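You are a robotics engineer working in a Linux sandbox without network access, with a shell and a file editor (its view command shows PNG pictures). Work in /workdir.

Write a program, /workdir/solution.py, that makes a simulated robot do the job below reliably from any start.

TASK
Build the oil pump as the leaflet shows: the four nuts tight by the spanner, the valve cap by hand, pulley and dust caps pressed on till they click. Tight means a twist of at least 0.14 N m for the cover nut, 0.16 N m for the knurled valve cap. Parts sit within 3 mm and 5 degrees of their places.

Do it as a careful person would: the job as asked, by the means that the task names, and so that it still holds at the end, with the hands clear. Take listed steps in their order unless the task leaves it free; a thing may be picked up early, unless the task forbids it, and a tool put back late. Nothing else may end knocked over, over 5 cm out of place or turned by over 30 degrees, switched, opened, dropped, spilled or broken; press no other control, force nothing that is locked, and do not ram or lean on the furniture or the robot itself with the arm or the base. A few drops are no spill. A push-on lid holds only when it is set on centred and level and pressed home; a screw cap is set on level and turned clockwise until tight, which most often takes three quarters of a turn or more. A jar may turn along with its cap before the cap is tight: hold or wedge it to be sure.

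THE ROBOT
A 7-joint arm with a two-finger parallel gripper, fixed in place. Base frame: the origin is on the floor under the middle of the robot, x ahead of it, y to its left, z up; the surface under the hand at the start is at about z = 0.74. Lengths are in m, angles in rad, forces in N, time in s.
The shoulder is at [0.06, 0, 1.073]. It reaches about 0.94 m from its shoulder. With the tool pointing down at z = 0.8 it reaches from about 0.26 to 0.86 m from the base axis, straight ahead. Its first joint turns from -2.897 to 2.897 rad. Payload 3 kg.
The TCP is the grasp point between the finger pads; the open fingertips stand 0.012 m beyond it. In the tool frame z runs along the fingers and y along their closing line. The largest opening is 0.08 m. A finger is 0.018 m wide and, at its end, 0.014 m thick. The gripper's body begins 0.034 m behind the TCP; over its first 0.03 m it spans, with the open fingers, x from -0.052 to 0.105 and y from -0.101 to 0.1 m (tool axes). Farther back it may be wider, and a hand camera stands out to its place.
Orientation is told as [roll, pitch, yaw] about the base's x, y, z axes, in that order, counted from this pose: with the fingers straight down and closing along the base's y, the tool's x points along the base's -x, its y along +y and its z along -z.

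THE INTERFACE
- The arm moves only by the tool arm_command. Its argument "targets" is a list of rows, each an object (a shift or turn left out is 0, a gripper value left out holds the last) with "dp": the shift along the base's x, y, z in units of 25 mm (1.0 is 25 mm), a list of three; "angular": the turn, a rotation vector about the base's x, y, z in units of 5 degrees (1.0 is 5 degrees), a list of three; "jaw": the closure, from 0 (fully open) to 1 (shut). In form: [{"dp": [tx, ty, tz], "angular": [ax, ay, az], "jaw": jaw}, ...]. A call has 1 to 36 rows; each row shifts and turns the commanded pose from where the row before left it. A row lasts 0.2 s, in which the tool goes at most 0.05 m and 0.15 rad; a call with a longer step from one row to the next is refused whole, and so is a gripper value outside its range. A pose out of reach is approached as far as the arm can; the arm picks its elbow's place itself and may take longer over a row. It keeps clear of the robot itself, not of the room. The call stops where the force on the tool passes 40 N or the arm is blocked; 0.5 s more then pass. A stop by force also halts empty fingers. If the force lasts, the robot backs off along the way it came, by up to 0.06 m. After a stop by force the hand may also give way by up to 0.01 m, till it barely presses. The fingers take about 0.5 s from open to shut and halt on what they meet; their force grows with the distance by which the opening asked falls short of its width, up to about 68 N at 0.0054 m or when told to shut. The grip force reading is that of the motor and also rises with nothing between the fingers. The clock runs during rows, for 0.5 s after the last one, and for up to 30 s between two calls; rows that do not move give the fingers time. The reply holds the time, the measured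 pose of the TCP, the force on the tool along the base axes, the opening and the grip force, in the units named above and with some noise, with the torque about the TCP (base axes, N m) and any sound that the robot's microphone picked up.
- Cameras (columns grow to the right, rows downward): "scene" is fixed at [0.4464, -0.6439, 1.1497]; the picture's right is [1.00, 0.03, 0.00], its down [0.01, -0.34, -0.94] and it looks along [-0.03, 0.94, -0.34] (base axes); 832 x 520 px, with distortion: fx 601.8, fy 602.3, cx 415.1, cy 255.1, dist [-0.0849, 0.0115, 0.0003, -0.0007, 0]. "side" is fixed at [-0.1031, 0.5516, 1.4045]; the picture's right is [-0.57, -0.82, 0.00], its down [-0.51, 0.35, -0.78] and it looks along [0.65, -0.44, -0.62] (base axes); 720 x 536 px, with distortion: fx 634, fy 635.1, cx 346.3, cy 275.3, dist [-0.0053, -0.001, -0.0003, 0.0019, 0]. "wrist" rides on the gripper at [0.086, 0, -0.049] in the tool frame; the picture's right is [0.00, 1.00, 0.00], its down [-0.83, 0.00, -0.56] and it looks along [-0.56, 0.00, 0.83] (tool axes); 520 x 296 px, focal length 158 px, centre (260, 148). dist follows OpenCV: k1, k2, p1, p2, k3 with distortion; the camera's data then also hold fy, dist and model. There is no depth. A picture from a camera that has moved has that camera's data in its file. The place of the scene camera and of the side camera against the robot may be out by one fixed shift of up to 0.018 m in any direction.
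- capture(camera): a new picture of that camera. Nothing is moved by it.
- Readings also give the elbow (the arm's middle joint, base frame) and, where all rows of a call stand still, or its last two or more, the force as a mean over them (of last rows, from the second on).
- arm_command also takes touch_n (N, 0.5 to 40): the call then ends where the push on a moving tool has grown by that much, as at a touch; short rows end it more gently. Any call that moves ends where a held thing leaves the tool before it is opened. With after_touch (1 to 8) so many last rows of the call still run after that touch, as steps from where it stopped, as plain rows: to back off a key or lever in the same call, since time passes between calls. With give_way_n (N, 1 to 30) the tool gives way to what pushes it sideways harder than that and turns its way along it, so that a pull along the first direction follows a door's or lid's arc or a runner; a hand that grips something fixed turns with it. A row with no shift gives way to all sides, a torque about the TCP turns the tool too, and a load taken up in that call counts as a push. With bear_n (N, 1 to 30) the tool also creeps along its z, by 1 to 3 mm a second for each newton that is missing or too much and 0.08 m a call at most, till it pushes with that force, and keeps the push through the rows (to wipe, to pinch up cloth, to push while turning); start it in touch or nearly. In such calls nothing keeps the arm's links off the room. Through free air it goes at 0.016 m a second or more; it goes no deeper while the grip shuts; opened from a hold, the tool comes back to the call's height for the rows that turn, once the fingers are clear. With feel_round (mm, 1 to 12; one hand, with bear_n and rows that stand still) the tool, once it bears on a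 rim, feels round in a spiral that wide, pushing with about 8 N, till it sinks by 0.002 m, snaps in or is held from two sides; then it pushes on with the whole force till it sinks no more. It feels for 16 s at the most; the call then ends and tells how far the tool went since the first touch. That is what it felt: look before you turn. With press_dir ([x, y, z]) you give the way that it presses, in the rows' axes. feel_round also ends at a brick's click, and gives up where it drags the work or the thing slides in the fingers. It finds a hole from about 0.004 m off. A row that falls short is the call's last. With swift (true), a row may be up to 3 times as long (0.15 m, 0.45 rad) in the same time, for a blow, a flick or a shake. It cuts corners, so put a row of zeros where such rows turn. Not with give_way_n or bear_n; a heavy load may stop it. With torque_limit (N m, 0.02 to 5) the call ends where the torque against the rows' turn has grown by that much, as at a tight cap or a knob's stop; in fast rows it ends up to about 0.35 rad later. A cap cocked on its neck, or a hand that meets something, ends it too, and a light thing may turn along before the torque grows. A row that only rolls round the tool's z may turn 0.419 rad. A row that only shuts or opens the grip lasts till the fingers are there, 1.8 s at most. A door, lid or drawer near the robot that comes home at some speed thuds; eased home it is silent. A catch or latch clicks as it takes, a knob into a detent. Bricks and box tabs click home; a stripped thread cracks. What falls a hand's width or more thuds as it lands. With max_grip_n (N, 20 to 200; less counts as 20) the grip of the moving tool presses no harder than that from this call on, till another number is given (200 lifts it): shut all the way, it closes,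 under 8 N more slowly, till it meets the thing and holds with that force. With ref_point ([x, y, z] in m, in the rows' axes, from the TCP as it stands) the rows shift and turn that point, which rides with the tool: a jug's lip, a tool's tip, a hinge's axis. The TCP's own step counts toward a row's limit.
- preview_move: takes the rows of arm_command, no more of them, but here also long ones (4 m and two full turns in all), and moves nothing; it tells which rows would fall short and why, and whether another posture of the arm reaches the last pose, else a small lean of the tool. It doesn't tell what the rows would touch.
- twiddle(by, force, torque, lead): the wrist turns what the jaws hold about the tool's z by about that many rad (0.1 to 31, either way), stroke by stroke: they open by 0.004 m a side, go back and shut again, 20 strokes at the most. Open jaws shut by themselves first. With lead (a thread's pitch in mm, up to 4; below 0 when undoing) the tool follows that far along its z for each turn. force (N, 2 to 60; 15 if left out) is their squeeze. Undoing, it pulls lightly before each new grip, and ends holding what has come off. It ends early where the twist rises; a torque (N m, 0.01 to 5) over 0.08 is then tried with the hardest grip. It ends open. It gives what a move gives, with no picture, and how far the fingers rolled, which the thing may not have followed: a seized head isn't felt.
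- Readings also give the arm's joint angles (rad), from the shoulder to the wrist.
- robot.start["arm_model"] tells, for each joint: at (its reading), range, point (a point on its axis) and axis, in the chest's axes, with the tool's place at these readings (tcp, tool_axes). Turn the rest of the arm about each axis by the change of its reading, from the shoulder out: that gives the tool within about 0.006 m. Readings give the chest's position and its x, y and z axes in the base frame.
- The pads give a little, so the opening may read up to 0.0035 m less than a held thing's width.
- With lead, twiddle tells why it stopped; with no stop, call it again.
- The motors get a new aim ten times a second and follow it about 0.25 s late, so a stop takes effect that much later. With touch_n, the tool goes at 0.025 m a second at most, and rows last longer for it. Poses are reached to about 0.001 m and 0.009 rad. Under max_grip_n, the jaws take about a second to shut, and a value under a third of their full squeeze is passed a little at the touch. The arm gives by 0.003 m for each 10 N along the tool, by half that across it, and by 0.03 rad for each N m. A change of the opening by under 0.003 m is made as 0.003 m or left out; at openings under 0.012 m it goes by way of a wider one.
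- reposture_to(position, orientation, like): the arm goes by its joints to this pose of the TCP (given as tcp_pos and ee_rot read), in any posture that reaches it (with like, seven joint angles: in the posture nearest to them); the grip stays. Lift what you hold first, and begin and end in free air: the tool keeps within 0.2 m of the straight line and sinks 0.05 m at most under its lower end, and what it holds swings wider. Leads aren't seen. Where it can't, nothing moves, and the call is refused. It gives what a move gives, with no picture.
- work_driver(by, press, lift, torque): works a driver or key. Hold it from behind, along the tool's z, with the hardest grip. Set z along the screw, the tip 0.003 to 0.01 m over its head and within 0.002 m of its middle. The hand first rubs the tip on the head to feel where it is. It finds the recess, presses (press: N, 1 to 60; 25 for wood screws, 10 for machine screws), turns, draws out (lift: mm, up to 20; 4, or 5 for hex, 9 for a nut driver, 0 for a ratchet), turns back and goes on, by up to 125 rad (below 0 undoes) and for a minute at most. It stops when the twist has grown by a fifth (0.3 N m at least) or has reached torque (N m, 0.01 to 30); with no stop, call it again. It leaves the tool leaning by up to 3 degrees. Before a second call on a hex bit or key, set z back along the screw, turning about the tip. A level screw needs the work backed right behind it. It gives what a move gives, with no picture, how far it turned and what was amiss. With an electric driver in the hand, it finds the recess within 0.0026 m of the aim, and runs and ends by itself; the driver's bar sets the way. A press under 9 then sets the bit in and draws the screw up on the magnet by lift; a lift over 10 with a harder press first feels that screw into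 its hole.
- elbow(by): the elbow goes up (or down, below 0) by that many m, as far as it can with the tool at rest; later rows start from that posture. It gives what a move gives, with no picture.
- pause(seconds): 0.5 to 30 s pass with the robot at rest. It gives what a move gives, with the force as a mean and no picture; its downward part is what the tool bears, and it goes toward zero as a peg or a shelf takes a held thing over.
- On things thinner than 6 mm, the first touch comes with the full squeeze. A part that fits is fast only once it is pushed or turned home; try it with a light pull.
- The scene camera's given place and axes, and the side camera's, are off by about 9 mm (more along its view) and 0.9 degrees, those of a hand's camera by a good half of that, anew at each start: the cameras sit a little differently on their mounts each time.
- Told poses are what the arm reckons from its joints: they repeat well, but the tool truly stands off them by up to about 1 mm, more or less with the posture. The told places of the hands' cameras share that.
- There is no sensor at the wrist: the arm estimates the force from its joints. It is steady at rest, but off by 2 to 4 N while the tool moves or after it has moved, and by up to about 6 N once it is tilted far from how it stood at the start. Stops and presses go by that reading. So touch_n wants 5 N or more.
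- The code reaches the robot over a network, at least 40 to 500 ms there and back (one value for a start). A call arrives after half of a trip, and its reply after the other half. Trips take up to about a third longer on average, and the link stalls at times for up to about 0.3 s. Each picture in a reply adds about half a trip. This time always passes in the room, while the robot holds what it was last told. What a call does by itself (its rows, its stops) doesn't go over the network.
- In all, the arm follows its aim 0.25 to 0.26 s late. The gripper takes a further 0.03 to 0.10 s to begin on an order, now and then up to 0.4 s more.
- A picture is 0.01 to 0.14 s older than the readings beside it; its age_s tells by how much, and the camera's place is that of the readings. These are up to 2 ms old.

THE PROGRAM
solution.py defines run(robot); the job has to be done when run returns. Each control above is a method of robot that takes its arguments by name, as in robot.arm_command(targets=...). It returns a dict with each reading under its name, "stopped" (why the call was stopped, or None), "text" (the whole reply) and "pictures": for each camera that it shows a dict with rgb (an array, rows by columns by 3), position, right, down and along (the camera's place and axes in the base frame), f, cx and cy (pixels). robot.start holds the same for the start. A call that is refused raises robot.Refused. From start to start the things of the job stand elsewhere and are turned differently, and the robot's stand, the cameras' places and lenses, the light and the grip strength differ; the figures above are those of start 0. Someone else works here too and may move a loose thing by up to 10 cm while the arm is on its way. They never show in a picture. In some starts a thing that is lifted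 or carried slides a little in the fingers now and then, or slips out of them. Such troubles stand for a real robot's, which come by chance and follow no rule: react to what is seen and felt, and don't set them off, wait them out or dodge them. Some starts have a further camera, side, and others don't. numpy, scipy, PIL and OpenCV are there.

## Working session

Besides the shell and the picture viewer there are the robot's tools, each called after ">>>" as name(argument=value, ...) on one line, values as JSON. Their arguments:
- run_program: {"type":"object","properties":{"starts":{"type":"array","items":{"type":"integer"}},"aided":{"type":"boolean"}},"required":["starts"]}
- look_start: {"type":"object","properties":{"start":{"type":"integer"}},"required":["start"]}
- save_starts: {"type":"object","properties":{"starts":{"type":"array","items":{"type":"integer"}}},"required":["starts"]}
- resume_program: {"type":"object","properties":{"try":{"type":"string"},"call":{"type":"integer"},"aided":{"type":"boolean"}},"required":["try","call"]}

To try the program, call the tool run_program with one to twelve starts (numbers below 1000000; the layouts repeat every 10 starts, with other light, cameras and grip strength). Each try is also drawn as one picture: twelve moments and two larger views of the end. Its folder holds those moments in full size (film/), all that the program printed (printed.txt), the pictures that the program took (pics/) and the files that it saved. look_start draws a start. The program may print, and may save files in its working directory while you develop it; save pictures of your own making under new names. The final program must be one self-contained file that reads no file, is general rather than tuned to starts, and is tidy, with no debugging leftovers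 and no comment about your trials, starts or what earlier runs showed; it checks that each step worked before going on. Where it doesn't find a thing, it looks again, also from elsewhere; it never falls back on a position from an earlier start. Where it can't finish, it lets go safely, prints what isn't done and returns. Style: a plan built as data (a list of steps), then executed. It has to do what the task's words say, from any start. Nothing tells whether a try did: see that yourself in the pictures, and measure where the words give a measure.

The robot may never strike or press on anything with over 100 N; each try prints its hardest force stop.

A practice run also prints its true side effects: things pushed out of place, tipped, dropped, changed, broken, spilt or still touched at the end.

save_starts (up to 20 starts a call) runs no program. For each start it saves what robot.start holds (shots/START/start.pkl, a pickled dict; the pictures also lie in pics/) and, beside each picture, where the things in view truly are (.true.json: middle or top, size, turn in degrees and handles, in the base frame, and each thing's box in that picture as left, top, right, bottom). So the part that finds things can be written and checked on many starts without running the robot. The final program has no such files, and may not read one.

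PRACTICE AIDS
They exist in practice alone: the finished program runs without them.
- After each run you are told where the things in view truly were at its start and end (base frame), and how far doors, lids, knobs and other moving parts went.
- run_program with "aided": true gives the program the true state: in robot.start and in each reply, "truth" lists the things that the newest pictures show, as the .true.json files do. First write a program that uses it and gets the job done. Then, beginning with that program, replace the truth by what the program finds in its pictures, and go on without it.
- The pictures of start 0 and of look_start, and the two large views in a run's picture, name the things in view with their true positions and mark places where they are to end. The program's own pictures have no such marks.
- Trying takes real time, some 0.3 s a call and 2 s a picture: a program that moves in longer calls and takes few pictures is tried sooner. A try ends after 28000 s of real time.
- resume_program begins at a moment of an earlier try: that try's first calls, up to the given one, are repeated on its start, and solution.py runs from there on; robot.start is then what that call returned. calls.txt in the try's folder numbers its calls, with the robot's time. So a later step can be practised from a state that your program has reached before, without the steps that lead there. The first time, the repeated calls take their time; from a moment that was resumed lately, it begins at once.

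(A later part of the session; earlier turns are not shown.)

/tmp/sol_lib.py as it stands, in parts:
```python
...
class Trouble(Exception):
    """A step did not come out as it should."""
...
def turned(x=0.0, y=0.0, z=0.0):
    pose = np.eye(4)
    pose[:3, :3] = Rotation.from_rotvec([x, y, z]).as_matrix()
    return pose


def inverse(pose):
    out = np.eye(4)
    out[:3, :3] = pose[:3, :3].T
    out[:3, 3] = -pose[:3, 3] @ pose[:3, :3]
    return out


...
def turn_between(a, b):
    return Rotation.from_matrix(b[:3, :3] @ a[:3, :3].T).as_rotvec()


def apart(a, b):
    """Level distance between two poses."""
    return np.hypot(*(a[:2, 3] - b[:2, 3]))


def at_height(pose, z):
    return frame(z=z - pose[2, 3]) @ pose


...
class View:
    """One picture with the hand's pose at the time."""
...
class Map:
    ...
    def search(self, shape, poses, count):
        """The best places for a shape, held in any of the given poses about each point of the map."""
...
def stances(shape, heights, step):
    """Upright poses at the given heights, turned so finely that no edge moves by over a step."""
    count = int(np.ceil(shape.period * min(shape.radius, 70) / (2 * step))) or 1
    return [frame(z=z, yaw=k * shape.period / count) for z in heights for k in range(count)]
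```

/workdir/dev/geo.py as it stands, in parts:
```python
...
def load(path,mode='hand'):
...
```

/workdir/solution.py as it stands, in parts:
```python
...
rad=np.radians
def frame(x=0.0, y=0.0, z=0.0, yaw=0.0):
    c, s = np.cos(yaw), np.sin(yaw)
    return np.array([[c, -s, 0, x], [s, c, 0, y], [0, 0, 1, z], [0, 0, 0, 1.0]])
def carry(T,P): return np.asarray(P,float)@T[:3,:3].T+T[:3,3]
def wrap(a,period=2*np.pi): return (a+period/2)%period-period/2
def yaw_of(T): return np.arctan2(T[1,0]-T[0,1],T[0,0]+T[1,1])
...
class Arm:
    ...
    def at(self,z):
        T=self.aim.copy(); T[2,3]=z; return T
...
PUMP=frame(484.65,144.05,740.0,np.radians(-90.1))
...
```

View /workdir/v/a.png

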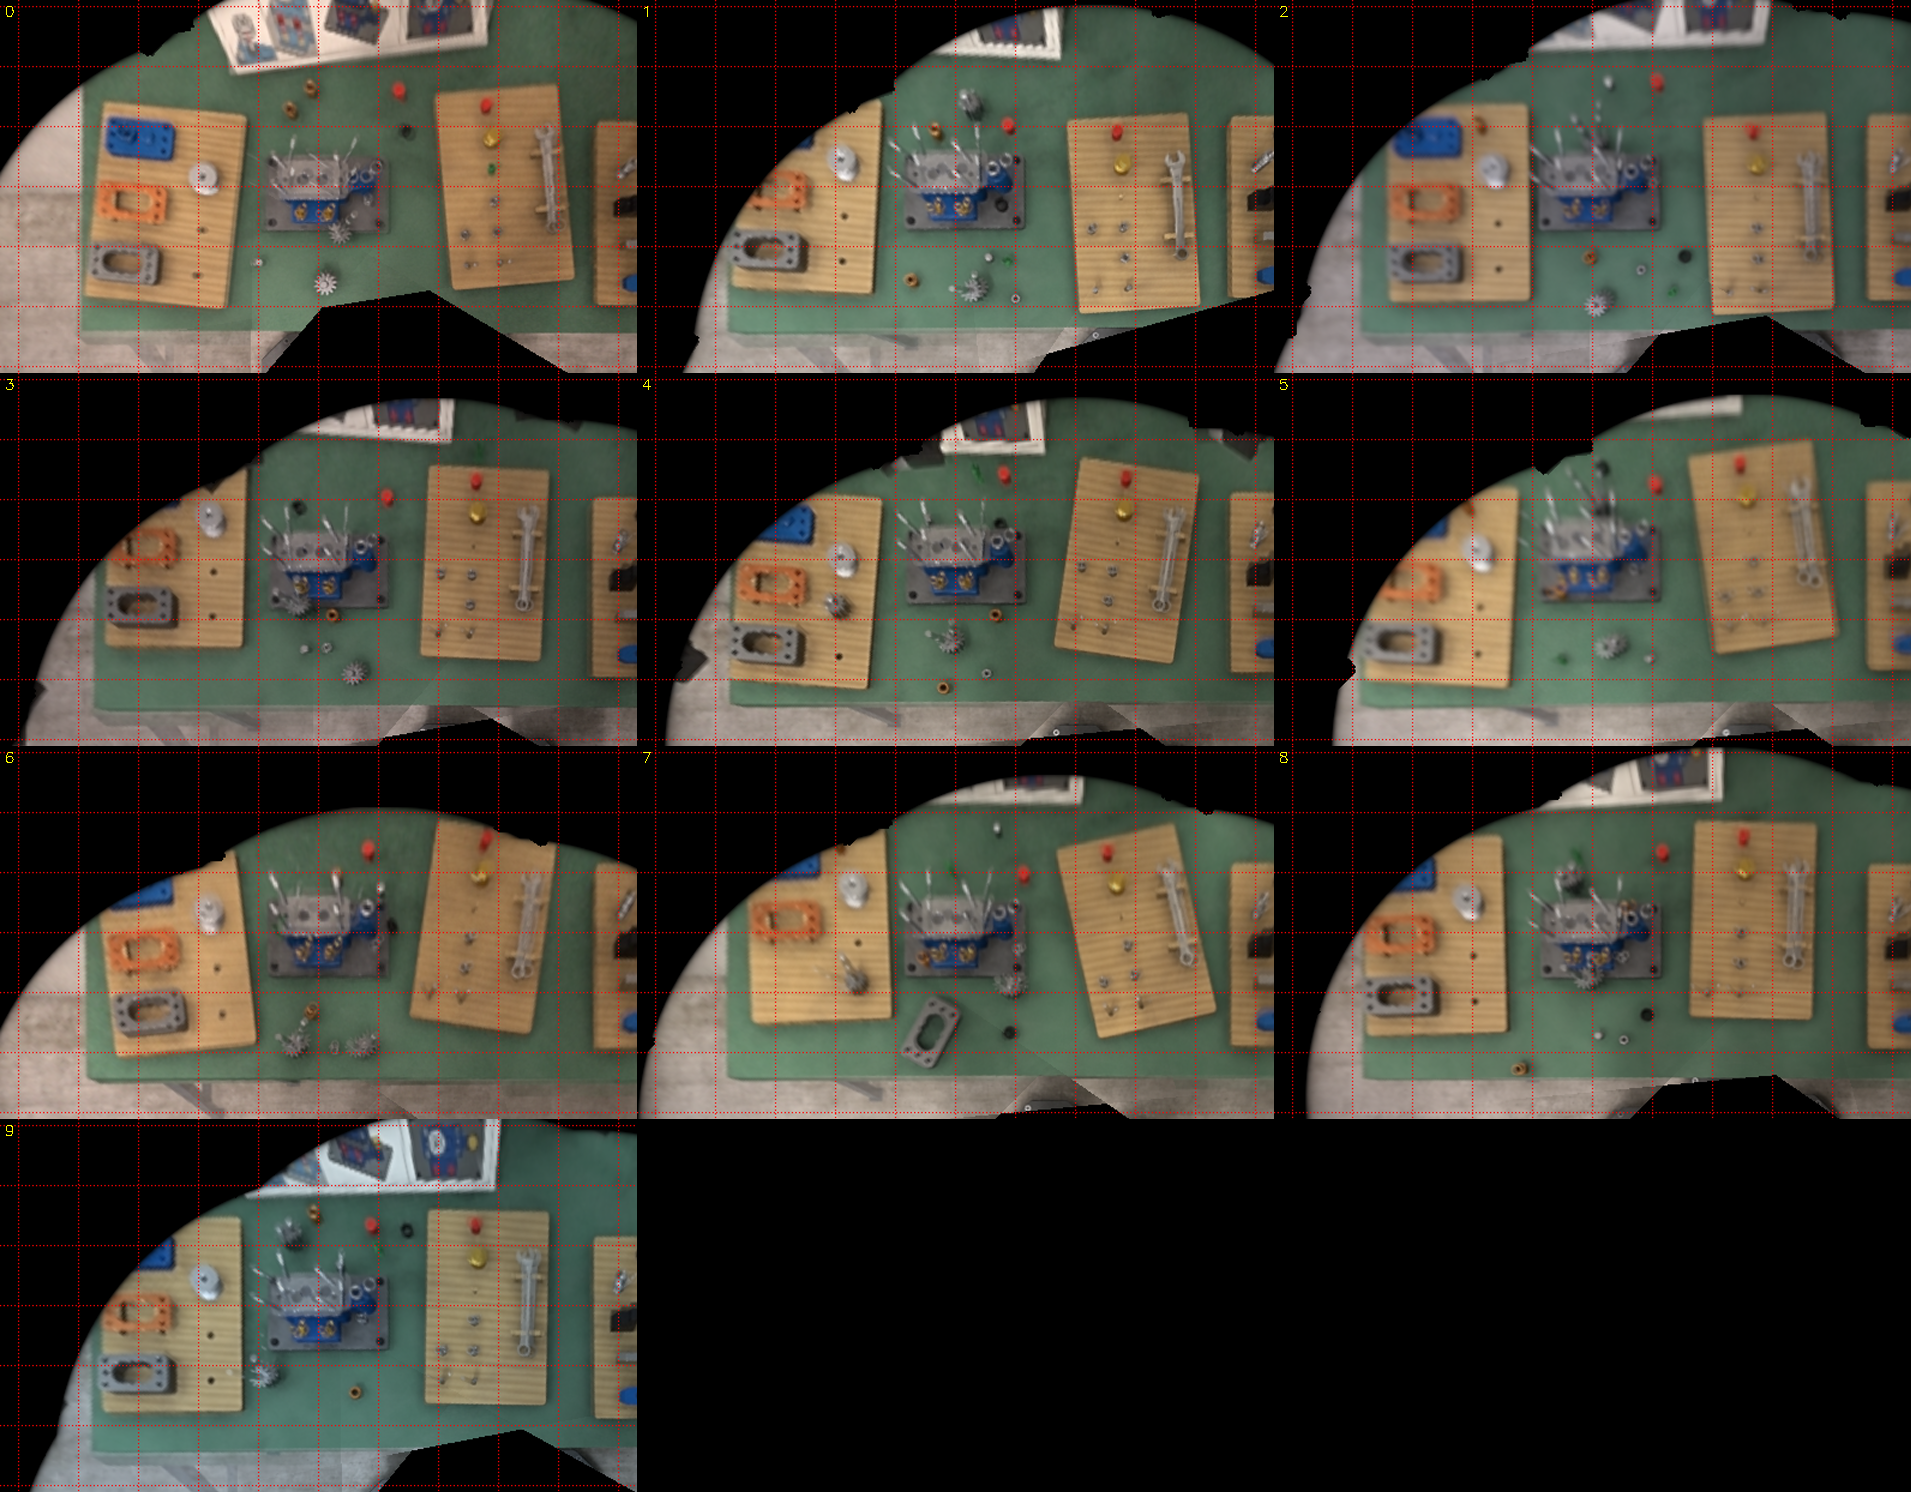

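View /workdir/start0/pics/000_scene.png

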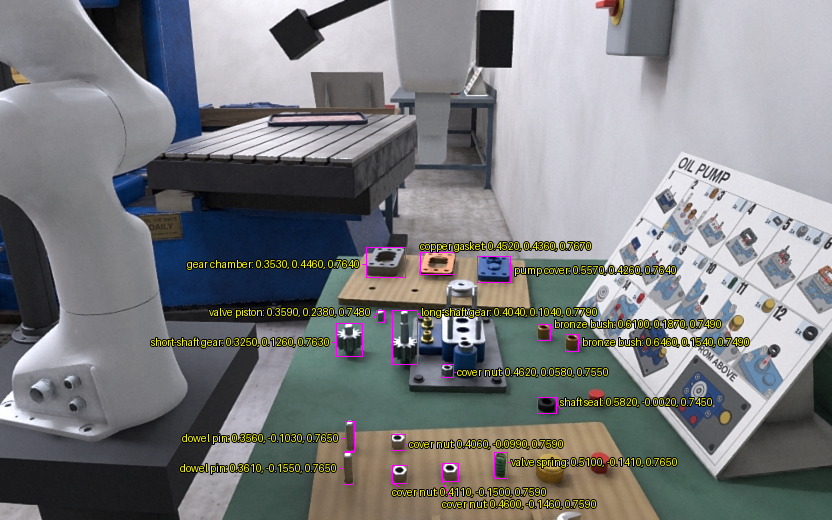

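```bash
cd /workdir; python3 - <<'E'
import pickle,numpy as np
np.set_printoptions(precision=4,suppress=True)
d=pickle.load(open('shots/0/start.pkl','rb')); m=d['arm_model']
print(m.keys() if isinstance(m,dict) else type(m)); print(m)
E
grep -h -i "reach" runs/0*/printed.txt | cut -c1-260 | head -5; grep -h "stopped\|touch" runs/029_start0/calls.txt | head -3 | cut -c1-400; head -c 600 runs/029_start0/calls.txt
```

```text
dict_keys(['at', 'range', 'point', 'axis', 'slides', 'tcp', 'tool_axes'])
{'at': [-0.17628, -0.39724, -0.28693, 2.39267, -0.12113, 1.13446, -0.39095], 'range': [[-2.86234, 2.86234], [-1.72788, 1.72788], [-2.86234, 2.86234], [0.10472, 3.03687], [-2.86234, 2.86234], [-0.57596, 3.12414], [-3.64774, 2.07694]], 'point': [[0.06, 0.0, 0.0], [0.06, 0.0, 0.0], [-0.0603, 0.0214, 0.2914], [0.0074, -0.0143, 0.322], [0.3574, -0.1693, 0.2338], [0.3574, -0.1693, 0.2338], [0.4387, -0.2028, 0.1268]], 'axis': [[0.0, 0.0, 1.0], [0.1754, 0.9845, 0.0], [-0.3808, 0.0678, 0.9222], [0.4252, 0.8984, 0.1095], [0.8379, -0.345, -0.4228], [0.3808, 0.9247, 0.0], [-0.0002, 0.0001, -1.0]], 'slides': [False, False, False, False, False, False, False], 'tcp': [0.4387, -0.2027, 0.0268], 'tool_axes': [[-1.0, -0.0003, 0.0002], [-0.0003, 1.0, 0.0001], [-0.0002, 0.0001, -1.0]]}
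turn: t=300.5 p=[41.7 19.3 95. ] rpy=[ -0.1   0.1 -65.4] F=[2.1 3.  2.1] T=[0.0, -0.24, 0.24] w=12.6 g=23.3 stop= {'out of reach, approached as far as the arm can': 'row 4 (row 4: joint 7 at its end (1 is at the shoulder); short by 0.0 m and 0.175 rad)'}
turn: t=326.9 p=[42.6 18.3 95.5] rpy=[  0.3  -0.3 -52.9] F=[-0.6 -6.1  0.5] T=[-0.04, -0.03, -0.03] w=12.6 g=20.2 stop= {'out of reach, approached as far as the arm can': 'row 8 (row 8: joint 3, 7 at its end (1 is at the shoulder); short by 0.0 m and 0.122 rad
turn: t=341.6 p=[41.3 20.5 95.9] rpy=[  0.5  -0.1 -53.2] F=[ 3.8 -7.4  1.2] T=[-0.17, -0.22, 0.07] w=12.6 g=19.7 stop= {'out of reach, approached as far as the arm can': 'row 8 (row 8: joint 3, 7 at its end (1 is at the shoulder); short by 0.0 m and 0.122 rad)
turn: t=356.7 p=[42.  19.1 95.8] rpy=[  0.9  -0.1 -52.4] F=[  7.3 -10.1   1. ] T=[-0.16, -0.25, -0.05] w=12.6 g=20.5 stop= {'out of reach, approached as far as the arm can': 'row 8 (row 8: joint 3, 7 at its end (1 is at the shoulder); short by 0.0 m and 0.105 
turn: t=371.8 p=[42.6 18.  95.2] rpy=[  1.2  -0.1 -52.6] F=[  5.4 -14.7   2.5] T=[0.03, -0.31, 0.02] w=12.9 g=13.8 stop= {'out of reach, approached as far as the arm can': 'row 8 (row 8: joint 3, 7 at its end (1 is at the shoulder); short by 0.0 m and 0.105 ra
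1 4.2 s arm_command
2 5.5 s arm_command
3 6.7 s arm_command
4 8.0 s arm_command
5 9.2 s arm_command
6 10.5 s arm_command
7 11.7 s arm_command
8 13.4 s arm_command
9 14.5 s arm_command
10 14.7 s capture
11 17.4 s arm_command
12 18.7 s arm_command
13 19.9 s arm_command
14 21.2 s arm_command
15 22.5 s arm_command
16 23.7 s arm_command
17 25.1 s arm_command
18 29.6 s arm_command
19 30.8 s arm_command
20 32.1 s arm_command
21 33.3 s arm_command
22 34.5 s arm_command
23 35.8 s arm_command
24 36.9 s arm_command
25 37.9 s arm_command
26 38.1 s capture
27 40.4 s arm_command
28 43.0 s arm_command
29 44.
```

```bash
cd /workdir; df -h . | tail -1; du -sh runs; ls runs/030_start20 runs/030_start20/pics
cat > src/d_arm.py <<'E'
# ---------------------------------------------------------------- moving

def bearing(pose):
    return np.arctan2(pose[1, 3] - SHOULDER[1], pose[0, 3] - SHOULDER[0])


def wrist(pose):
    """How far the last joint stands from the middle of its range."""
    return wrap(yaw_of(pose) - bearing(pose) - np.pi / 4)


def stretch(pose):
    """Distance from the shoulder to the wrist, which is 719 with the arm straight."""
    x, y, z = carry(inverse(pose), SHOULDER)
    return np.hypot(np.hypot(x, y) - 88, z - 207)


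def within_reach(pose):
    """The pose, drawn toward the robot or pushed from it as far as is needed."""
    out = np.array([np.cos(bearing(pose)), np.sin(bearing(pose)), 0])
    while stretch(pose) > 690:
        pose = frame(*-5 * out) @ pose
    while np.hypot(*pose[:2, 3]) < 310:
        pose = frame(*5 * out) @ pose
    return pose


def between(a, b, step, turn):
    """Evenly spaced poses from a to b that turn the way the wrist can."""
    spin = wrist(b) - wrist(a) + wrap(bearing(b) - bearing(a))
    lean_a, lean_b = (turn_between(np.eye(4), frame(yaw=-yaw_of(pose)) @ pose) for pose in (a, b))
    shift = b[:3, 3] - a[:3, 3]
    count = int(np.ceil(max(1, np.linalg.norm(shift) / step, np.hypot(spin, np.linalg.norm(lean_b - lean_a)) / turn)))
    return [frame(*a[:3, 3] + k * shift, yaw_of(a) + k * spin) @ turned(*lean_a + k * (lean_b - lean_a))
            for k in np.arange(1, count + 1) / count]


class Arm:
    """Sends poses as rows and keeps track of the pose that the robot aims at."""

    def __init__(self, robot):
        self.robot = robot
        self.note(robot.start)
        self.aim = self.pose.copy()

    def note(self, reply):
        self.reply = reply
        self.pose = frame(*np.multiply(reply['tcp_pos'], 1000))
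        self.pose[:3, :3] = Rotation.from_euler('xyz', reply['ee_rot']).as_matrix()
        self.width = reply['gripper_width'] * 1000
        self.force = np.array(reply.get('mean force', reply['contact_force']))
        self.torque = np.array(reply['torque'])
        self.stopped = reply.get('stopped') or next((key for key in reply if key.startswith('out of reach')), '')

    def go(self, *goals, width=None, step=45.0, turn=0.14, rest=0, loaded=False, **options):
        """Goes through the goals and tells whether it got there without a stop."""
        path = [self.aim]
        for goal in goals:
            path += between(path[-1], goal, step, turn)
        path += [path[-1]] * (rest if goals else max(rest, 1))
        rows = [{'dp': ((b[:3, 3] - a[:3, 3]) / 25).tolist(), 'angular': (turn_between(a, b) / rad(5)).tolist()}
                for a, b in zip(path, path[1:])]
        if width is not None:
            rows[0]['jaw'] = float(1 - min(width, 80) / 80)
        for first in range(0, len(rows), 36):
            self.note(self.robot.arm_command(targets=rows[first:first + 36], **options))
            if self.stopped:
                break
        self.aim = path[-1].copy()
        if self.stopped or 'bear_n' in options:
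            self.aim = self.pose.copy()
        elif not loaded:
            self.trust_reading(0.3)
        return not self.stopped

    def trust_reading(self, share):
        """The robot's own aim creeps under load, so ours is drawn toward the pose that it reads."""
        place = self.aim[:3, 3] + share * (self.pose[:3, 3] - self.aim[:3, 3])
        self.aim = turned(*share * turn_between(self.aim, self.pose)) @ self.aim
        self.aim[:3, 3] = place

    def settle(self, goal, tolerance=0.3):
        """Gets rid of the last error in free air; each small hop frees the joints from their friction."""
        for _ in range(4):
            if apart(self.pose, goal) < tolerance and np.linalg.norm(turn_between(self.pose, goal)) < 0.007:
                return
            self.trust_reading(0.3)
            self.go(frame(z=6) @ goal, goal, rest=1)

    def travel(self, goal, height, **options):
        """Goes up to a height, across and down to the goal."""
        above = at_height(goal, max(height, goal[2, 3]))
        rise = [at_height(self.aim, height)] if self.aim[2, 3] < height - 1 else []
        if abs(self.reply['joint angles'][2]) > 0.4:
            self.go(*rise)
            self.straighten()
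            rise = []
        return self.go(*rise, above, goal, rest=1, **options)

    def straighten(self):
        """Brings the elbow back over the arm, where the wrist has its whole range."""
        try:
            self.note(self.robot.reposture_to(
                position=(self.aim[:3, 3] / 1000).tolist(),
                orientation=Rotation.from_matrix(self.aim[:3, :3]).as_euler('xyz').tolist(),
                like=[bearing(self.aim), 0.0, 0.0, 2.2, 0.0, 0.7, -wrist(self.aim) - np.pi / 4]))
        except self.robot.Refused:
            pass


E
cat > src/e_job.py <<'E'
# ---------------------------------------------------------------- the job

class Job:
    def __init__(self, robot):
        self.robot, self.arm, self.eye = robot, Arm(robot), Eye()
        self.pump = None

    def look(self):
        picture = self.robot.capture(camera='wrist')['pictures']['wrist']
        return View(self.eye, picture, self.arm.pose, self.arm.width)

    def look_from(self, pose):
        self.arm.travel(within_reach(pose), BENCH + 125)
        return self.look()

    def on_pump(self, x=0.0, y=0.0, z=0.0, degrees=0.0):
        return self.pump.pose @ frame(x, y, z, rad(degrees))

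    def spot_pump(self, view, centre, half, step):
        pump = Map([view], centre, half, half, step).search(PUMP, stances(PUMP, [BENCH], step), 1)[0]
        return fit([view], pump, (10, 10, 10, 0, 0, 0.1))

    def find_pump(self):
        """Looks round from high up till the pump shows, then from close by to be sure."""
        for radius in (390, 520):
            for degrees in (20, 55, -15, 90, -50, -85):
                view = self.look_from(frame(*SHOULDER[:2], BENCH + 320, rad(degrees)) @ frame(radius))
                self.pump = self.spot_pump(view, view.hand @ frame(70), 300, 3.0)
                if self.pump.score > 0.3:
                    view = self.look_from(self.on_pump(z=135, degrees=90) @ frame(20))
                    self.pump = self.spot_pump(view, self.pump.pose, 40, 1.5)
                    if self.pump.score > 0.35:
                        return
        raise Trouble('the pump is not to be seen')

    def calibrate(self):
        """Finds where the camera truly sits on the hand, by looking at the pump from several sides."""
        views = []
        self.pump.pose = at_height(self.pump.pose, BENCH)
        for degrees in (0, -25, -70, 25, 80, 130, 175):
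            pose = self.on_pump(z=125, degrees=90 + degrees) @ frame(25)
            if abs(wrist(pose)) < rad(160):
                views.append(self.look_from(pose))
                reaches = (8, 6, 4, 3, 2) if len(views) == 1 else (4, 3, 2)
                fit(views, self.pump, (5, 5, 0.01, 0, 0, 0.05), reaches=reaches, mount_leeway=(6, 6, 6, 0.01, 0.01, 0.01))
        fit(views, self.pump, (5, 5, 0.05, 0, 0, 0.05), reaches=(2, 1.5, 1.5), mount_leeway=(6, 6, 6, 0.02, 0.02, 0.02))
        if self.pump.score < 0.4:
            raise Trouble('the camera could not be set on the pump')

    def survey(self):
        views = []
        for k, y in enumerate((170, 70, -30, -130)):
            for x in np.linspace(-330, 350, 6)[::(-1) ** k]:
                views.append(self.look_from(self.on_pump(x, y, 125, 90)))


def run(robot):
    job = Job(robot)
    job.find_pump()
    job.calibrate()
    job.survey()
E
cat > dev/rec.py <<'E'


# ---- dev recorder
import pickle as _pk, time as _tm, traceback as _tb
class _Rec:
    def __init__(s, robot):
        s._r=robot; s.start=robot.start; s.Refused=robot.Refused; s.log=[('start',{},s._slim(robot.start))]
    def _slim(s,r):
        d={k:v for k,v in r.items() if k not in('pictures','arm_model')}
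        p=(r.get('pictures') or {}).get('wrist')
        if p: d['png']=cv2.imencode('.png',p['rgb'])[1]; d['lens']={k:p[k] for k in('f','cx','cy')}
        return d
    def __getattr__(s,name):
        f=getattr(s._r,name)
        def g(**k):
            r=f(**k); s.log.append((name,k,s._slim(r))); return r
        return g
_run=run
def run(robot):
    global _rec
    _rec=_Rec(robot)
    try: _run(_rec)
    except Exception: print(_tb.format_exc()[-900:])
    finally: _pk.dump(_rec.log,open('rec.pkl','wb'))
E
cat > dev/build.sh <<'E'
#!/bin/bash
cd /workdir; if [ "$1" = final ]; then cat src/*.py > solution.py; else cat src/*.py dev/rec.py $@ > solution.py; fi; python3 -m py_compile solution.py && wc -l solution.py; rm -rf __pycache__
E
chmod +x dev/build.sh
cat > dev/x1.py <<'E'
_s=Job.survey
def _survey(self):
    print('pump',self.pump.pose[:3,3].round(1),round(np.degrees(yaw_of(self.pump.pose)),2),round(self.pump.score,2),'mount',(self.eye.mount-MOUNT)[:3,3].round(1))
    _pk.dump((self.pump.pose,self.eye.mount,len(_rec.log)),open('cal.pkl','wb')); _s(self)
Job.survey=_survey
E
dev/build.sh dev/x1.py
```

```text
/dev/vda        252G  2.0G   80G   3% /
458M	runs
runs/030_start20:
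calls.txt
film
film.png
log.pkl
pics
printed.txt
solution.py

runs/030_start20/pics:
000_scene.json
000_scene.png
000_side.json
000_side.png
000_wrist.json
000_wrist.png
002_wrist.json
002_wrist.png
005_wrist.json
005_wrist.png
007_wrist.json
007_wrist.png
009_wrist.json
009_wrist.png
661 solution.py
```

>>> run_program(starts=[10,11,12,13,14,15,16,17,18,19], aided=true)

```text
start 10: the program ran to its end; ended at 83 s after 74 calls; force stops 0; side effects: none; picture: runs/031_start10/film.png
truly, at the start (base frame, m): bronze bush middle [0.61, 0.187, 0.749], turned 179.0 degrees; dowel pin middle [0.356, -0.103, 0.765], turned -85.0 degrees; bronze bush middle [0.646, 0.154, 0.749], turned -109.0 degrees; dowel pin middle [0.361, -0.155, 0.765], turned -85.0 degrees; shaft seal middle [0.582, -0.002, 0.745], turned -87.0 degrees; gear chamber middle [0.353, 0.446, 0.764], turned -96.0 degrees; copper gasket middle [0.452, 0.436, 0.767], turned -96.0 degrees; pump cover middle [0.557, 0.426, 0.764], turned -96.0 degrees; long-shaft gear middle [0.404, 0.104, 0.779], turned -151.0 degrees; short-shaft gear middle [0.325, 0.126, 0.763], turned 132.0 degrees; valve piston middle [0.359, 0.238, 0.748], turned -173.0 degrees; valve spring middle [0.51, -0.141, 0.765], turned -85.0 degrees; cover nut middle [0.406, -0.099, 0.759], turned -85.0 degrees; cover nut middle [0.411, -0.15, 0.759], turned -85.0 degrees; cover nut middle [0.462, 0.058, 0.755], turned 43.0 degrees; cover nut middle [0.46, -0.146, 0.759], turned -85.0 degrees
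truly, at the end (base frame, m): bronze bush middle [0.61, 0.187, 0.749], turned 179.0 degrees; dowel pin middle [0.356, -0.103, 0.765], turned -85.0 degrees; bronze bush middle [0.646, 0.154, 0.749], turned -109.0 degrees; dowel pin middle [0.361, -0.155, 0.765], turned -85.0 degrees; shaft seal middle [0.582, -0.002, 0.745], turned -87.0 degrees; gear chamber middle [0.353, 0.446, 0.764], turned -96.0 degrees; copper gasket middle [0.452, 0.436, 0.767], turned -96.0 degrees; pump cover middle [0.557, 0.426, 0.764], turned -96.0 degrees; long-shaft gear middle [0.404, 0.104, 0.779], turned -151.0 degrees; short-shaft gear middle [0.325, 0.126, 0.763], turned 132.0 degrees; valve piston middle [0.359, 0.238, 0.748], turned -173.0 degrees; valve spring middle [0.51, -0.141, 0.765], turned -85.0 degrees; cover nut middle [0.406, -0.099, 0.759], turned -85.0 degrees; cover nut middle [0.411, -0.15, 0.759], turned -85.0 degrees; cover nut middle [0.462, 0.058, 0.755], turned 43.0 degrees; cover nut middle [0.46, -0.146, 0.759], turned -85.0 degrees
pump [485.2 144.2 740. ] -88.33 0.74 mount [-4.4 -1.9  3.5]

start 11: the program ran to its end; ended at 88 s after 78 calls; force stops 0; side effects: none; picture: runs/031_start11/film.png
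truly, at the start (base frame, m): bronze bush middle [0.559, 0.029, 0.749], turned 125.0 degrees; dowel pin middle [0.331, -0.173, 0.765], turned -131.0 degrees; bronze bush middle [0.706, -0.175, 0.749], turned 93.0 degrees; dowel pin middle [0.296, -0.212, 0.765], turned -131.0 degrees; shaft seal middle [0.541, -0.165, 0.755], turned -139.0 degrees; gear chamber middle [0.748, 0.157, 0.764], turned -138.0 degrees; copper gasket middle [0.815, 0.082, 0.767], turned -138.0 degrees; pump cover middle [0.885, 0.004, 0.764], turned -138.0 degrees; long-shaft gear middle [0.468, -0.035, 0.779], turned 45.0 degrees; short-shaft gear middle [0.681, -0.243, 0.763], turned -40.0 degrees; valve piston middle [0.496, -0.088, 0.748], turned -50.0 degrees; valve spring middle [0.469, -0.105, 0.751], turned -87.0 degrees; cover nut middle [0.416, -0.071, 0.745], turned 152.0 degrees; cover nut middle [0.334, -0.245, 0.759], turned -131.0 degrees; cover nut middle [0.406, -0.239, 0.759], turned -131.0 degrees; cover nut middle [0.371, -0.278, 0.759], turned -131.0 degrees
truly, at the end (base frame, m): bronze bush middle [0.559, 0.029, 0.749], turned 125.0 degrees; dowel pin middle [0.331, -0.173, 0.765], turned -131.0 degrees; bronze bush middle [0.706, -0.175, 0.749], turned 93.0 degrees; dowel pin middle [0.296, -0.212, 0.765], turned -131.0 degrees; shaft seal middle [0.541, -0.165, 0.755], turned -139.0 degrees; gear chamber middle [0.748, 0.157, 0.764], turned -138.0 degrees; copper gasket middle [0.815, 0.082, 0.767], turned -138.0 degrees; pump cover middle [0.885, 0.004, 0.764], turned -138.0 degrees; long-shaft gear middle [0.468, -0.035, 0.779], turned 45.0 degrees; short-shaft gear middle [0.681, -0.243, 0.763], turned -40.0 degrees; valve piston middle [0.496, -0.088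, 0.748], turned -50.0 degrees; valve spring middle [0.469, -0.105, 0.751], turned -87.0 degrees; cover nut middle [0.416, -0.071, 0.745], turned 152.0 degrees; cover nut middle [0.334, -0.245, 0.759], turned -131.0 degrees; cover nut middle [0.406, -0.239, 0.759], turned -131.0 degrees; cover nut middle [0.371, -0.278, 0.759], turned -131.0 degrees
pump [ 621.4 -134.9  740. ] -133.81 0.73 mount [ 2.4 -1.1 -0.7]

start 12: the program ran to its end; ended at 86 s after 72 calls; force stops 0; side effects: none; picture: runs/031_start12/film.png
truly, at the start (base frame, m): bronze bush middle [0.623, 0.42, 0.763], turned -89.0 degrees; dowel pin middle [0.358, 0.016, 0.765], turned -88.0 degrees; bronze bush middle [0.415, 0.245, 0.749], turned 75.0 degrees; dowel pin middle [0.36, -0.036, 0.765], turned -88.0 degrees; shaft seal middle [0.418, 0.089, 0.745], turned 160.0 degrees; gear chamber middle [0.399, 0.505, 0.764], turned -89.0 degrees; copper gasket middle [0.499, 0.506, 0.767], turned -89.0 degrees; pump cover middle [0.604, 0.507, 0.764], turned -89.0 degrees; long-shaft gear middle [0.594, 0.231, 0.779], turned 73.0 degrees; short-shaft gear middle [0.338, 0.225, 0.763], turned 140.0 degrees; valve piston middle [0.705, 0.212, 0.748], turned 122.0 degrees; valve spring middle [0.357, 0.11, 0.751], turned -161.0 degrees; cover nut middle [0.396, 0.161, 0.745], turned 112.0 degrees; cover nut middle [0.41, -0.034, 0.759], turned -88.0 degrees; cover nut middle [0.535, 0.138, 0.755], turned -107.0 degrees; cover nut middle [0.46, -0.032, 0.759], turned -88.0 degrees
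truly, at the end (base frame, m): bronze bush middle [0.623, 0.42, 0.763], turned -89.0 degrees; dowel pin middle [0.358, 0.016, 0.765], turned -88.0 degrees; bronze bush middle [0.415, 0.245, 0.749], turned 75.0 degrees; dowel pin middle [0.36, -0.036, 0.765], turned -88.0 degrees; shaft seal middle [0.418, 0.089, 0.745], turned 160.0 degrees; gear chamber middle [0.399, 0.505, 0.764], turned -89.0 degrees; copper gasket middle [0.499, 0.506, 0.767], turned -89.0 degrees; pump cover middle [0.604, 0.507, 0.764], turned -89.0 degrees; long-shaft gear middle [0.594, 0.231, 0.779], turned 73.0 degrees; short-shaft gear middle [0.338, 0.225, 0.763], turned 140.0 degrees; valve piston middle [0.705, 0.212, 0.748], turned 122.0 degrees; valve spring middle [0.357, 0.11, 0.751], turned -161.0 degrees; cover nut middle [0.396, 0.161, 0.745], turned 112.0 degrees; cover nut middle [0.41, -0.034, 0.759], turned -88.0 degrees; cover nut middle [0.535, 0.138, 0.755], turned -107.0 degrees; cover nut middle [0.46, -0.032, 0.759], turned -88.0 degrees
pump [534.6 244.3 740. ] -92.15 0.71 mount [3.7 2.2 3. ]

start 13: the program ran to its end; ended at 80 s after 70 calls; force stops 0; side effects: none; picture: runs/031_start13/film.png
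truly, at the start (base frame, m): bronze bush middle [0.724, 0.442, 0.763], turned -91.0 degrees; dowel pin middle [0.463, 0.045, 0.765], turned -92.0 degrees; bronze bush middle [0.496, 0.221, 0.749], turned 92.0 degrees; dowel pin middle [0.461, -0.007, 0.765], turned -92.0 degrees; shaft seal middle [0.687, 0.284, 0.745], turned 22.0 degrees; gear chamber middle [0.503, 0.533, 0.764], turned -91.0 degrees; copper gasket middle [0.603, 0.531, 0.767], turned -91.0 degrees; pump cover middle [0.708, 0.529, 0.764], turned -91.0 degrees; long-shaft gear middle [0.506, 0.272, 0.779], turned -73.0 degrees; short-shaft gear middle [0.395, 0.182, 0.763], turned -58.0 degrees; valve piston middle [0.441, 0.268, 0.748], turned -139.0 degrees; valve spring middle [0.773, -0.024, 0.751], turned 66.0 degrees; cover nut middle [0.444, 0.233, 0.745], turned 113.0 degrees; cover nut middle [0.511, -0.01, 0.759], turned -92.0 degrees; cover nut middle [0.563, 0.04, 0.759], turned -92.0 degrees; cover nut middle [0.561, -0.012, 0.759], turned -92.0 degrees
truly, at the end (base frame, m): bronze bush middle [0.724, 0.442, 0.763], turned -91.0 degrees; dowel pin middle [0.463, 0.045, 0.765], turned -92.0 degrees; bronze bush middle [0.496, 0.221, 0.749], turned 92.0 degrees; dowel pin middle [0.461, -0.007, 0.765], turned -92.0 degrees; shaft seal middle [0.687, 0.284, 0.745], turned 22.0 degrees; gear chamber middle [0.503, 0.533, 0.764], turned -91.0 degrees; copper gasket middle [0.603, 0.531, 0.767], turned -91.0 degrees; pump cover middle [0.708, 0.529, 0.764], turned -91.0 degrees; long-shaft gear middle [0.506, 0.272, 0.779], turned -73.0 degrees; short-shaft gear middle [0.395, 0.182, 0.763], turned -58.0 degrees; valve piston middle [0.441, 0.268, 0.748], turned -139.0 degrees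; valve spring middle [0.773, -0.024, 0.751], turned 66.0 degrees; cover nut middle [0.444, 0.233, 0.745], turned 113.0 degrees; cover nut middle [0.511, -0.01, 0.759], turned -92.0 degrees; cover nut middle [0.563, 0.04, 0.759], turned -92.0 degrees; cover nut middle [0.561, -0.012, 0.759], turned -92.0 degrees
pump [585.4 243.8 740. ] -90.24 0.74 mount [-2.2  2.6 -6.8]

start 14: the program ran to its end; ended at 79 s after 72 calls; force stops 0; side effects: none; picture: runs/031_start14/film.png
truly, at the start (base frame, m): bronze bush middle [0.255, 0.436, 0.749], turned -83.0 degrees; dowel pin middle [0.332, 0.33, 0.765], turned -53.0 degrees; bronze bush middle [0.108, 0.412, 0.749], turned 50.0 degrees; dowel pin middle [0.363, 0.288, 0.765], turned -53.0 degrees; shaft seal middle [0.371, 0.545, 0.745], turned -152.0 degrees; gear chamber middle [-0.046, 0.66, 0.764], turned -50.0 degrees; copper gasket middle [0.03, 0.725, 0.767], turned -50.0 degrees; pump cover middle [0.11, 0.793, 0.764], turned -49.0 degrees; long-shaft gear middle [0.172, 0.45, 0.779], turned 105.0 degrees; short-shaft gear middle [0.079, 0.622, 0.767], turned -50.0 degrees; valve piston middle [0.292, 0.634, 0.748], turned 5.0 degrees; valve spring middle [0.403, 0.629, 0.751], turned 117.0 degrees; cover nut middle [0.176, 0.38, 0.745], turned -99.0 degrees; cover nut middle [0.403, 0.318, 0.759], turned -53.0 degrees; cover nut middle [0.412, 0.39, 0.759], turned -53.0 degrees; cover nut middle [0.443, 0.348, 0.759], turned -53.0 degrees
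truly, at the end (base frame, m): bronze bush middle [0.255, 0.436, 0.749], turned -83.0 degrees; dowel pin middle [0.332, 0.33, 0.765], turned -53.0 degrees; bronze bush middle [0.108, 0.412, 0.749], turned 50.0 degrees; dowel pin middle [0.363, 0.288, 0.765], turned -53.0 degrees; shaft seal middle [0.371, 0.545, 0.745], turned -152.0 degrees; gear chamber middle [-0.046, 0.66, 0.764], turned -50.0 degrees; copper gasket middle [0.03, 0.725, 0.767], turned -50.0 degrees; pump cover middle [0.11, 0.793, 0.764], turned -49.0 degrees; long-shaft gear middle [0.172, 0.45, 0.779], turned 105.0 degrees; short-shaft gear middle [0.079, 0.622, 0.767], turned -50.0 degrees; valve piston middle [0.292, 0.634, 0.748], turned 5.0 degrees; valve spring middle [0.403, 0.629, 0.751], turned 117.0 degrees; cover nut middle [0.176, 0.38, 0.745], turned -99.0 degrees; cover nut middle [0.403, 0.318, 0.759], turned -53.0 degrees; cover nut middle [0.412, 0.39, 0.759], turned -53.0 degrees; cover nut middle [0.443, 0.348, 0.759], turned -53.0 degrees
pump [276.6 550.8 740. ] -44.35 0.71 mount [-1.8  0.6  2.4]

start 15: the program ran to its end; ended at 95 s after 72 calls; force stops 0; side effects: none; picture: runs/031_start15/film.png
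truly, at the start (base frame, m): bronze bush middle [0.152, 0.77, 0.763], turned -48.0 degrees; dowel pin middle [0.317, 0.336, 0.765], turned -37.0 degrees; bronze bush middle [0.162, 0.572, 0.759], turned -88.0 degrees; dowel pin middle [0.358, 0.304, 0.765], turned -37.0 degrees; shaft seal middle [0.361, 0.678, 0.745], turned 26.0 degrees; gear chamber middle [-0.072, 0.687, 0.764], turned -48.0 degrees; copper gasket middle [0.003, 0.754, 0.767], turned -48.0 degrees; pump cover middle [0.081, 0.823, 0.764], turned -48.0 degrees; long-shaft gear middle [0.307, 0.621, 0.779], turned 53.0 degrees; short-shaft gear middle [0.16, 0.449, 0.763], turned -35.0 degrees; valve piston middle [0.19, 0.399, 0.748], turned 79.0 degrees; valve spring middle [0.086, 0.5, 0.751], turned 56.0 degrees; cover nut middle [0.347, 0.375, 0.759], turned -37.0 degrees; cover nut middle [0.388, 0.344, 0.759], turned -37.0 degrees; cover nut middle [0.277, 0.512, 0.755], turned -53.0 degrees; cover nut middle [0.418, 0.384, 0.759], turned -37.0 degrees
truly, at the end (base frame, m): bronze bush middle [0.152, 0.77, 0.763], turned -48.0 degrees; dowel pin middle [0.317, 0.336, 0.765], turned -37.0 degrees; bronze bush middle [0.162, 0.572, 0.759], turned -88.0 degrees; dowel pin middle [0.358, 0.304, 0.765], turned -37.0 degrees; shaft seal middle [0.361, 0.678, 0.745], turned 26.0 degrees; gear chamber middle [-0.072, 0.687, 0.764], turned -48.0 degrees; copper gasket middle [0.003, 0.754, 0.767], turned -48.0 degrees; pump cover middle [0.081, 0.823, 0.764], turned -48.0 degrees; long-shaft gear middle [0.307, 0.621, 0.779], turned 53.0 degrees; short-shaft gear middle [0.16, 0.449, 0.763], turned -35.0 degrees; valve piston middle [0.19, 0.399, 0.748], turned 79.0 degrees; valve spring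 middle [0.086, 0.5, 0.751], turned 56.0 degrees; cover nut middle [0.347, 0.375, 0.759], turned -37.0 degrees; cover nut middle [0.388, 0.344, 0.759], turned -37.0 degrees; cover nut middle [0.277, 0.512, 0.755], turned -53.0 degrees; cover nut middle [0.418, 0.384, 0.759], turned -37.0 degrees
pump [241.7 587.  740. ] -45.33 0.75 mount [ 9.   4.2 -4. ]

start 16: the program ran to its end; ended at 77 s after 72 calls; force stops 0; side effects: none; picture: runs/031_start16/film.png
truly, at the start (base frame, m): bronze bush middle [0.466, 0.557, 0.749], turned 88.0 degrees; dowel pin middle [0.435, 0.31, 0.765], turned -53.0 degrees; bronze bush middle [0.278, 0.429, 0.749], turned 39.0 degrees; dowel pin middle [0.467, 0.268, 0.765], turned -53.0 degrees; shaft seal middle [0.474, 0.436, 0.751], turned -117.0 degrees; gear chamber middle [0.088, 0.601, 0.764], turned -39.0 degrees; copper gasket middle [0.15, 0.679, 0.767], turned -39.0 degrees; pump cover middle [0.216, 0.76, 0.764], turned -39.0 degrees; long-shaft gear middle [0.219, 0.403, 0.779], turned -172.0 degrees; short-shaft gear middle [0.297, 0.324, 0.763], turned 134.0 degrees; valve piston middle [0.504, 0.492, 0.748], turned -94.0 degrees; valve spring middle [0.332, 0.553, 0.761], turned -137.0 degrees; cover nut middle [0.264, 0.363, 0.745], turned -119.0 degrees; cover nut middle [0.507, 0.298, 0.759], turned -53.0 degrees; cover nut middle [0.429, 0.429, 0.755], turned 150.0 degrees; cover nut middle [0.547, 0.328, 0.759], turned -53.0 degrees
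truly, at the end (base frame, m): bronze bush middle [0.466, 0.557, 0.749], turned 88.0 degrees; dowel pin middle [0.435, 0.31, 0.765], turned -53.0 degrees; bronze bush middle [0.278, 0.429, 0.749], turned 39.0 degrees; dowel pin middle [0.467, 0.268, 0.765], turned -53.0 degrees; shaft seal middle [0.474, 0.436, 0.751], turned -117.0 degrees; gear chamber middle [0.088, 0.601, 0.764], turned -39.0 degrees; copper gasket middle [0.15, 0.679, 0.767], turned -39.0 degrees; pump cover middle [0.216, 0.76, 0.764], turned -39.0 degrees; long-shaft gear middle [0.219, 0.403, 0.779], turned -172.0 degrees; short-shaft gear middle [0.297, 0.324, 0.763], turned 134.0 degrees; valve piston middle [0.504, 0.492, 0.748], turned -94.0 degrees; valve spring middle [0.332, 0.553, 0.761], turned -137.0 degrees; cover nut middle [0.264, 0.363, 0.745], turned -119.0 degrees; cover nut middle [0.507, 0.298, 0.759], turned -53.0 degrees; cover nut middle [0.429, 0.429, 0.755], turned 150.0 degrees; cover nut middle [0.547, 0.328, 0.759], turned -53.0 degrees
pump [381.8 515.3 740. ] -45.41 0.76 mount [-4.5 -2.1  5.3]

start 17: the program ran to its end; ended at 82 s after 72 calls; force stops 0; side effects: none; picture: runs/031_start17/film.png
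truly, at the start (base frame, m): bronze bush middle [0.27, 0.743, 0.763], turned -43.0 degrees; dowel pin middle [0.397, 0.235, 0.765], turned -32.0 degrees; bronze bush middle [0.243, 0.513, 0.759], turned -160.0 degrees; dowel pin middle [0.441, 0.208, 0.765], turned -32.0 degrees; shaft seal middle [0.257, 0.335, 0.745], turned -35.0 degrees; gear chamber middle [0.163, 0.424, 0.75], turned 17.0 degrees; copper gasket middle [0.123, 0.712, 0.767], turned -43.0 degrees; pump cover middle [0.194, 0.789, 0.764], turned -43.0 degrees; long-shaft gear middle [0.132, 0.561, 0.783], turned -43.0 degrees; short-shaft gear middle [0.31, 0.378, 0.763], turned 168.0 degrees; valve piston middle [0.483, 0.588, 0.748], turned 61.0 degrees; valve spring middle [0.378, 0.594, 0.751], turned -134.0 degrees; cover nut middle [0.423, 0.278, 0.759], turned -32.0 degrees; cover nut middle [0.467, 0.25, 0.759], turned -32.0 degrees; cover nut middle [0.363, 0.416, 0.755], turned 29.0 degrees; cover nut middle [0.494, 0.292, 0.759], turned -32.0 degrees
truly, at the end (base frame, m): bronze bush middle [0.27, 0.743, 0.763], turned -43.0 degrees; dowel pin middle [0.397, 0.235, 0.765], turned -32.0 degrees; bronze bush middle [0.243, 0.513, 0.759], turned -160.0 degrees; dowel pin middle [0.441, 0.208, 0.765], turned -32.0 degrees; shaft seal middle [0.257, 0.335, 0.745], turned -35.0 degrees; gear chamber middle [0.163, 0.424, 0.75], turned 17.0 degrees; copper gasket middle [0.123, 0.712, 0.767], turned -43.0 degrees; pump cover middle [0.194, 0.789, 0.764], turned -43.0 degrees; long-shaft gear middle [0.132, 0.561, 0.783], turned -43.0 degrees; short-shaft gear middle [0.31, 0.378, 0.763], turned 168.0 degrees; valve piston middle [0.483, 0.588, 0.748], turned 61.0 degrees; valve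 spring middle [0.378, 0.594, 0.751], turned -134.0 degrees; cover nut middle [0.423, 0.278, 0.759], turned -32.0 degrees; cover nut middle [0.467, 0.25, 0.759], turned -32.0 degrees; cover nut middle [0.363, 0.416, 0.755], turned 29.0 degrees; cover nut middle [0.494, 0.292, 0.759], turned -32.0 degrees
pump [311.4 515.2 740. ] -46.54 0.74 mount [ 6.8  1.1 -5.3]

start 18: the program ran to its end; ended at 106 s after 74 calls; force stops 0; side effects: none; picture: runs/031_start18/film.png
truly, at the start (base frame, m): bronze bush middle [-0.001, 0.44, 0.749], turned 105.0 degrees; dowel pin middle [0.304, 0.306, 0.765], turned -46.0 degrees; bronze bush middle [0.308, 0.495, 0.759], turned 64.0 degrees; dowel pin middle [0.34, 0.269, 0.765], turned -46.0 degrees; shaft seal middle [0.21, 0.357, 0.745], turned 126.0 degrees; gear chamber middle [-0.052, 0.65, 0.764], turned -43.0 degrees; copper gasket middle [0.016, 0.723, 0.767], turned -43.0 degrees; pump cover middle [0.088, 0.799, 0.764], turned -43.0 degrees; long-shaft gear middle [0.185, 0.457, 0.779], turned -79.0 degrees; short-shaft gear middle [0.275, 0.59, 0.763], turned 28.0 degrees; valve piston middle [0.13, 0.387, 0.748], turned -134.0 degrees; valve spring middle [0.313, 0.621, 0.751], turned -31.0 degrees; cover nut middle [0.154, 0.354, 0.745], turned -91.0 degrees; cover nut middle [0.377, 0.303, 0.759], turned -46.0 degrees; cover nut middle [0.248, 0.447, 0.755], turned -85.0 degrees; cover nut middle [0.413, 0.338, 0.759], turned -46.0 degrees
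truly, at the end (base frame, m): bronze bush middle [-0.001, 0.44, 0.749], turned 105.0 degrees; dowel pin middle [0.304, 0.306, 0.765], turned -46.0 degrees; bronze bush middle [0.308, 0.495, 0.759], turned 64.0 degrees; dowel pin middle [0.34, 0.269, 0.765], turned -46.0 degrees; shaft seal middle [0.21, 0.357, 0.745], turned 126.0 degrees; gear chamber middle [-0.052, 0.65, 0.764], turned -43.0 degrees; copper gasket middle [0.016, 0.723, 0.767], turned -43.0 degrees; pump cover middle [0.088, 0.799, 0.764], turned -43.0 degrees; long-shaft gear middle [0.185, 0.457, 0.779], turned -79.0 degrees; short-shaft gear middle [0.275, 0.59, 0.763], turned 28.0 degrees; valve piston middle [0.13, 0.387, 0.748], turned -134.0 degrees; valve spring middle [0.313, 0.621, 0.751], turned -31.0 degrees; cover nut middle [0.154, 0.354, 0.745], turned -91.0 degrees; cover nut middle [0.377, 0.303, 0.759], turned -46.0 degrees; cover nut middle [0.248, 0.447, 0.755], turned -85.0 degrees; cover nut middle [0.413, 0.338, 0.759], turned -46.0 degrees
pump [241.1 515.3 740. ] -48.72 0.69 mount [ 2.   2.5 -2.1]

start 19: the program ran to its end; ended at 93 s after 72 calls; force stops 0; side effects: none; picture: runs/031_start19/film.png
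truly, at the start (base frame, m): bronze bush middle [0.687, 0.3, 0.749], turned 175.0 degrees; dowel pin middle [0.406, 0.088, 0.765], turned -91.0 degrees; bronze bush middle [0.389, 0.233, 0.749], turned -171.0 degrees; dowel pin middle [0.405, 0.036, 0.765], turned -91.0 degrees; shaft seal middle [0.665, 0.148, 0.745], turned -20.0 degrees; gear chamber middle [0.415, 0.583, 0.764], turned -90.0 degrees; copper gasket middle [0.515, 0.583, 0.767], turned -90.0 degrees; pump cover middle [0.62, 0.583, 0.764], turned -90.0 degrees; long-shaft gear middle [0.414, 0.373, 0.779], turned 52.0 degrees; short-shaft gear middle [0.639, 0.333, 0.763], turned 90.0 degrees; valve piston middle [0.602, 0.258, 0.748], turned -141.0 degrees; valve spring middle [0.629, 0.193, 0.751], turned -175.0 degrees; cover nut middle [0.456, 0.087, 0.759], turned -91.0 degrees; cover nut middle [0.455, 0.035, 0.759], turned -91.0 degrees; cover nut middle [0.51, 0.218, 0.755], turned -34.0 degrees; cover nut middle [0.505, 0.034, 0.759], turned -91.0 degrees
truly, at the end (base frame, m): bronze bush middle [0.687, 0.3, 0.749], turned 175.0 degrees; dowel pin middle [0.406, 0.088, 0.765], turned -91.0 degrees; bronze bush middle [0.389, 0.233, 0.749], turned -171.0 degrees; dowel pin middle [0.405, 0.036, 0.765], turned -91.0 degrees; shaft seal middle [0.665, 0.148, 0.745], turned -20.0 degrees; gear chamber middle [0.415, 0.583, 0.764], turned -90.0 degrees; copper gasket middle [0.515, 0.583, 0.767], turned -90.0 degrees; pump cover middle [0.62, 0.583, 0.764], turned -90.0 degrees; long-shaft gear middle [0.414, 0.373, 0.779], turned 52.0 degrees; short-shaft gear middle [0.639, 0.333, 0.763], turned 90.0 degrees; valve piston middle [0.602, 0.258, 0.748], turned -141.0 degrees; valve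 spring middle [0.629, 0.193, 0.751], turned -175.0 degrees; cover nut middle [0.456, 0.087, 0.759], turned -91.0 degrees; cover nut middle [0.455, 0.035, 0.759], turned -91.0 degrees; cover nut middle [0.51, 0.218, 0.755], turned -34.0 degrees; cover nut middle [0.505, 0.034, 0.759], turned -91.0 degrees
pump [534.9 293.9 740. ] -89.7 0.73 mount [ 2.  -3.3 -0.5]
```

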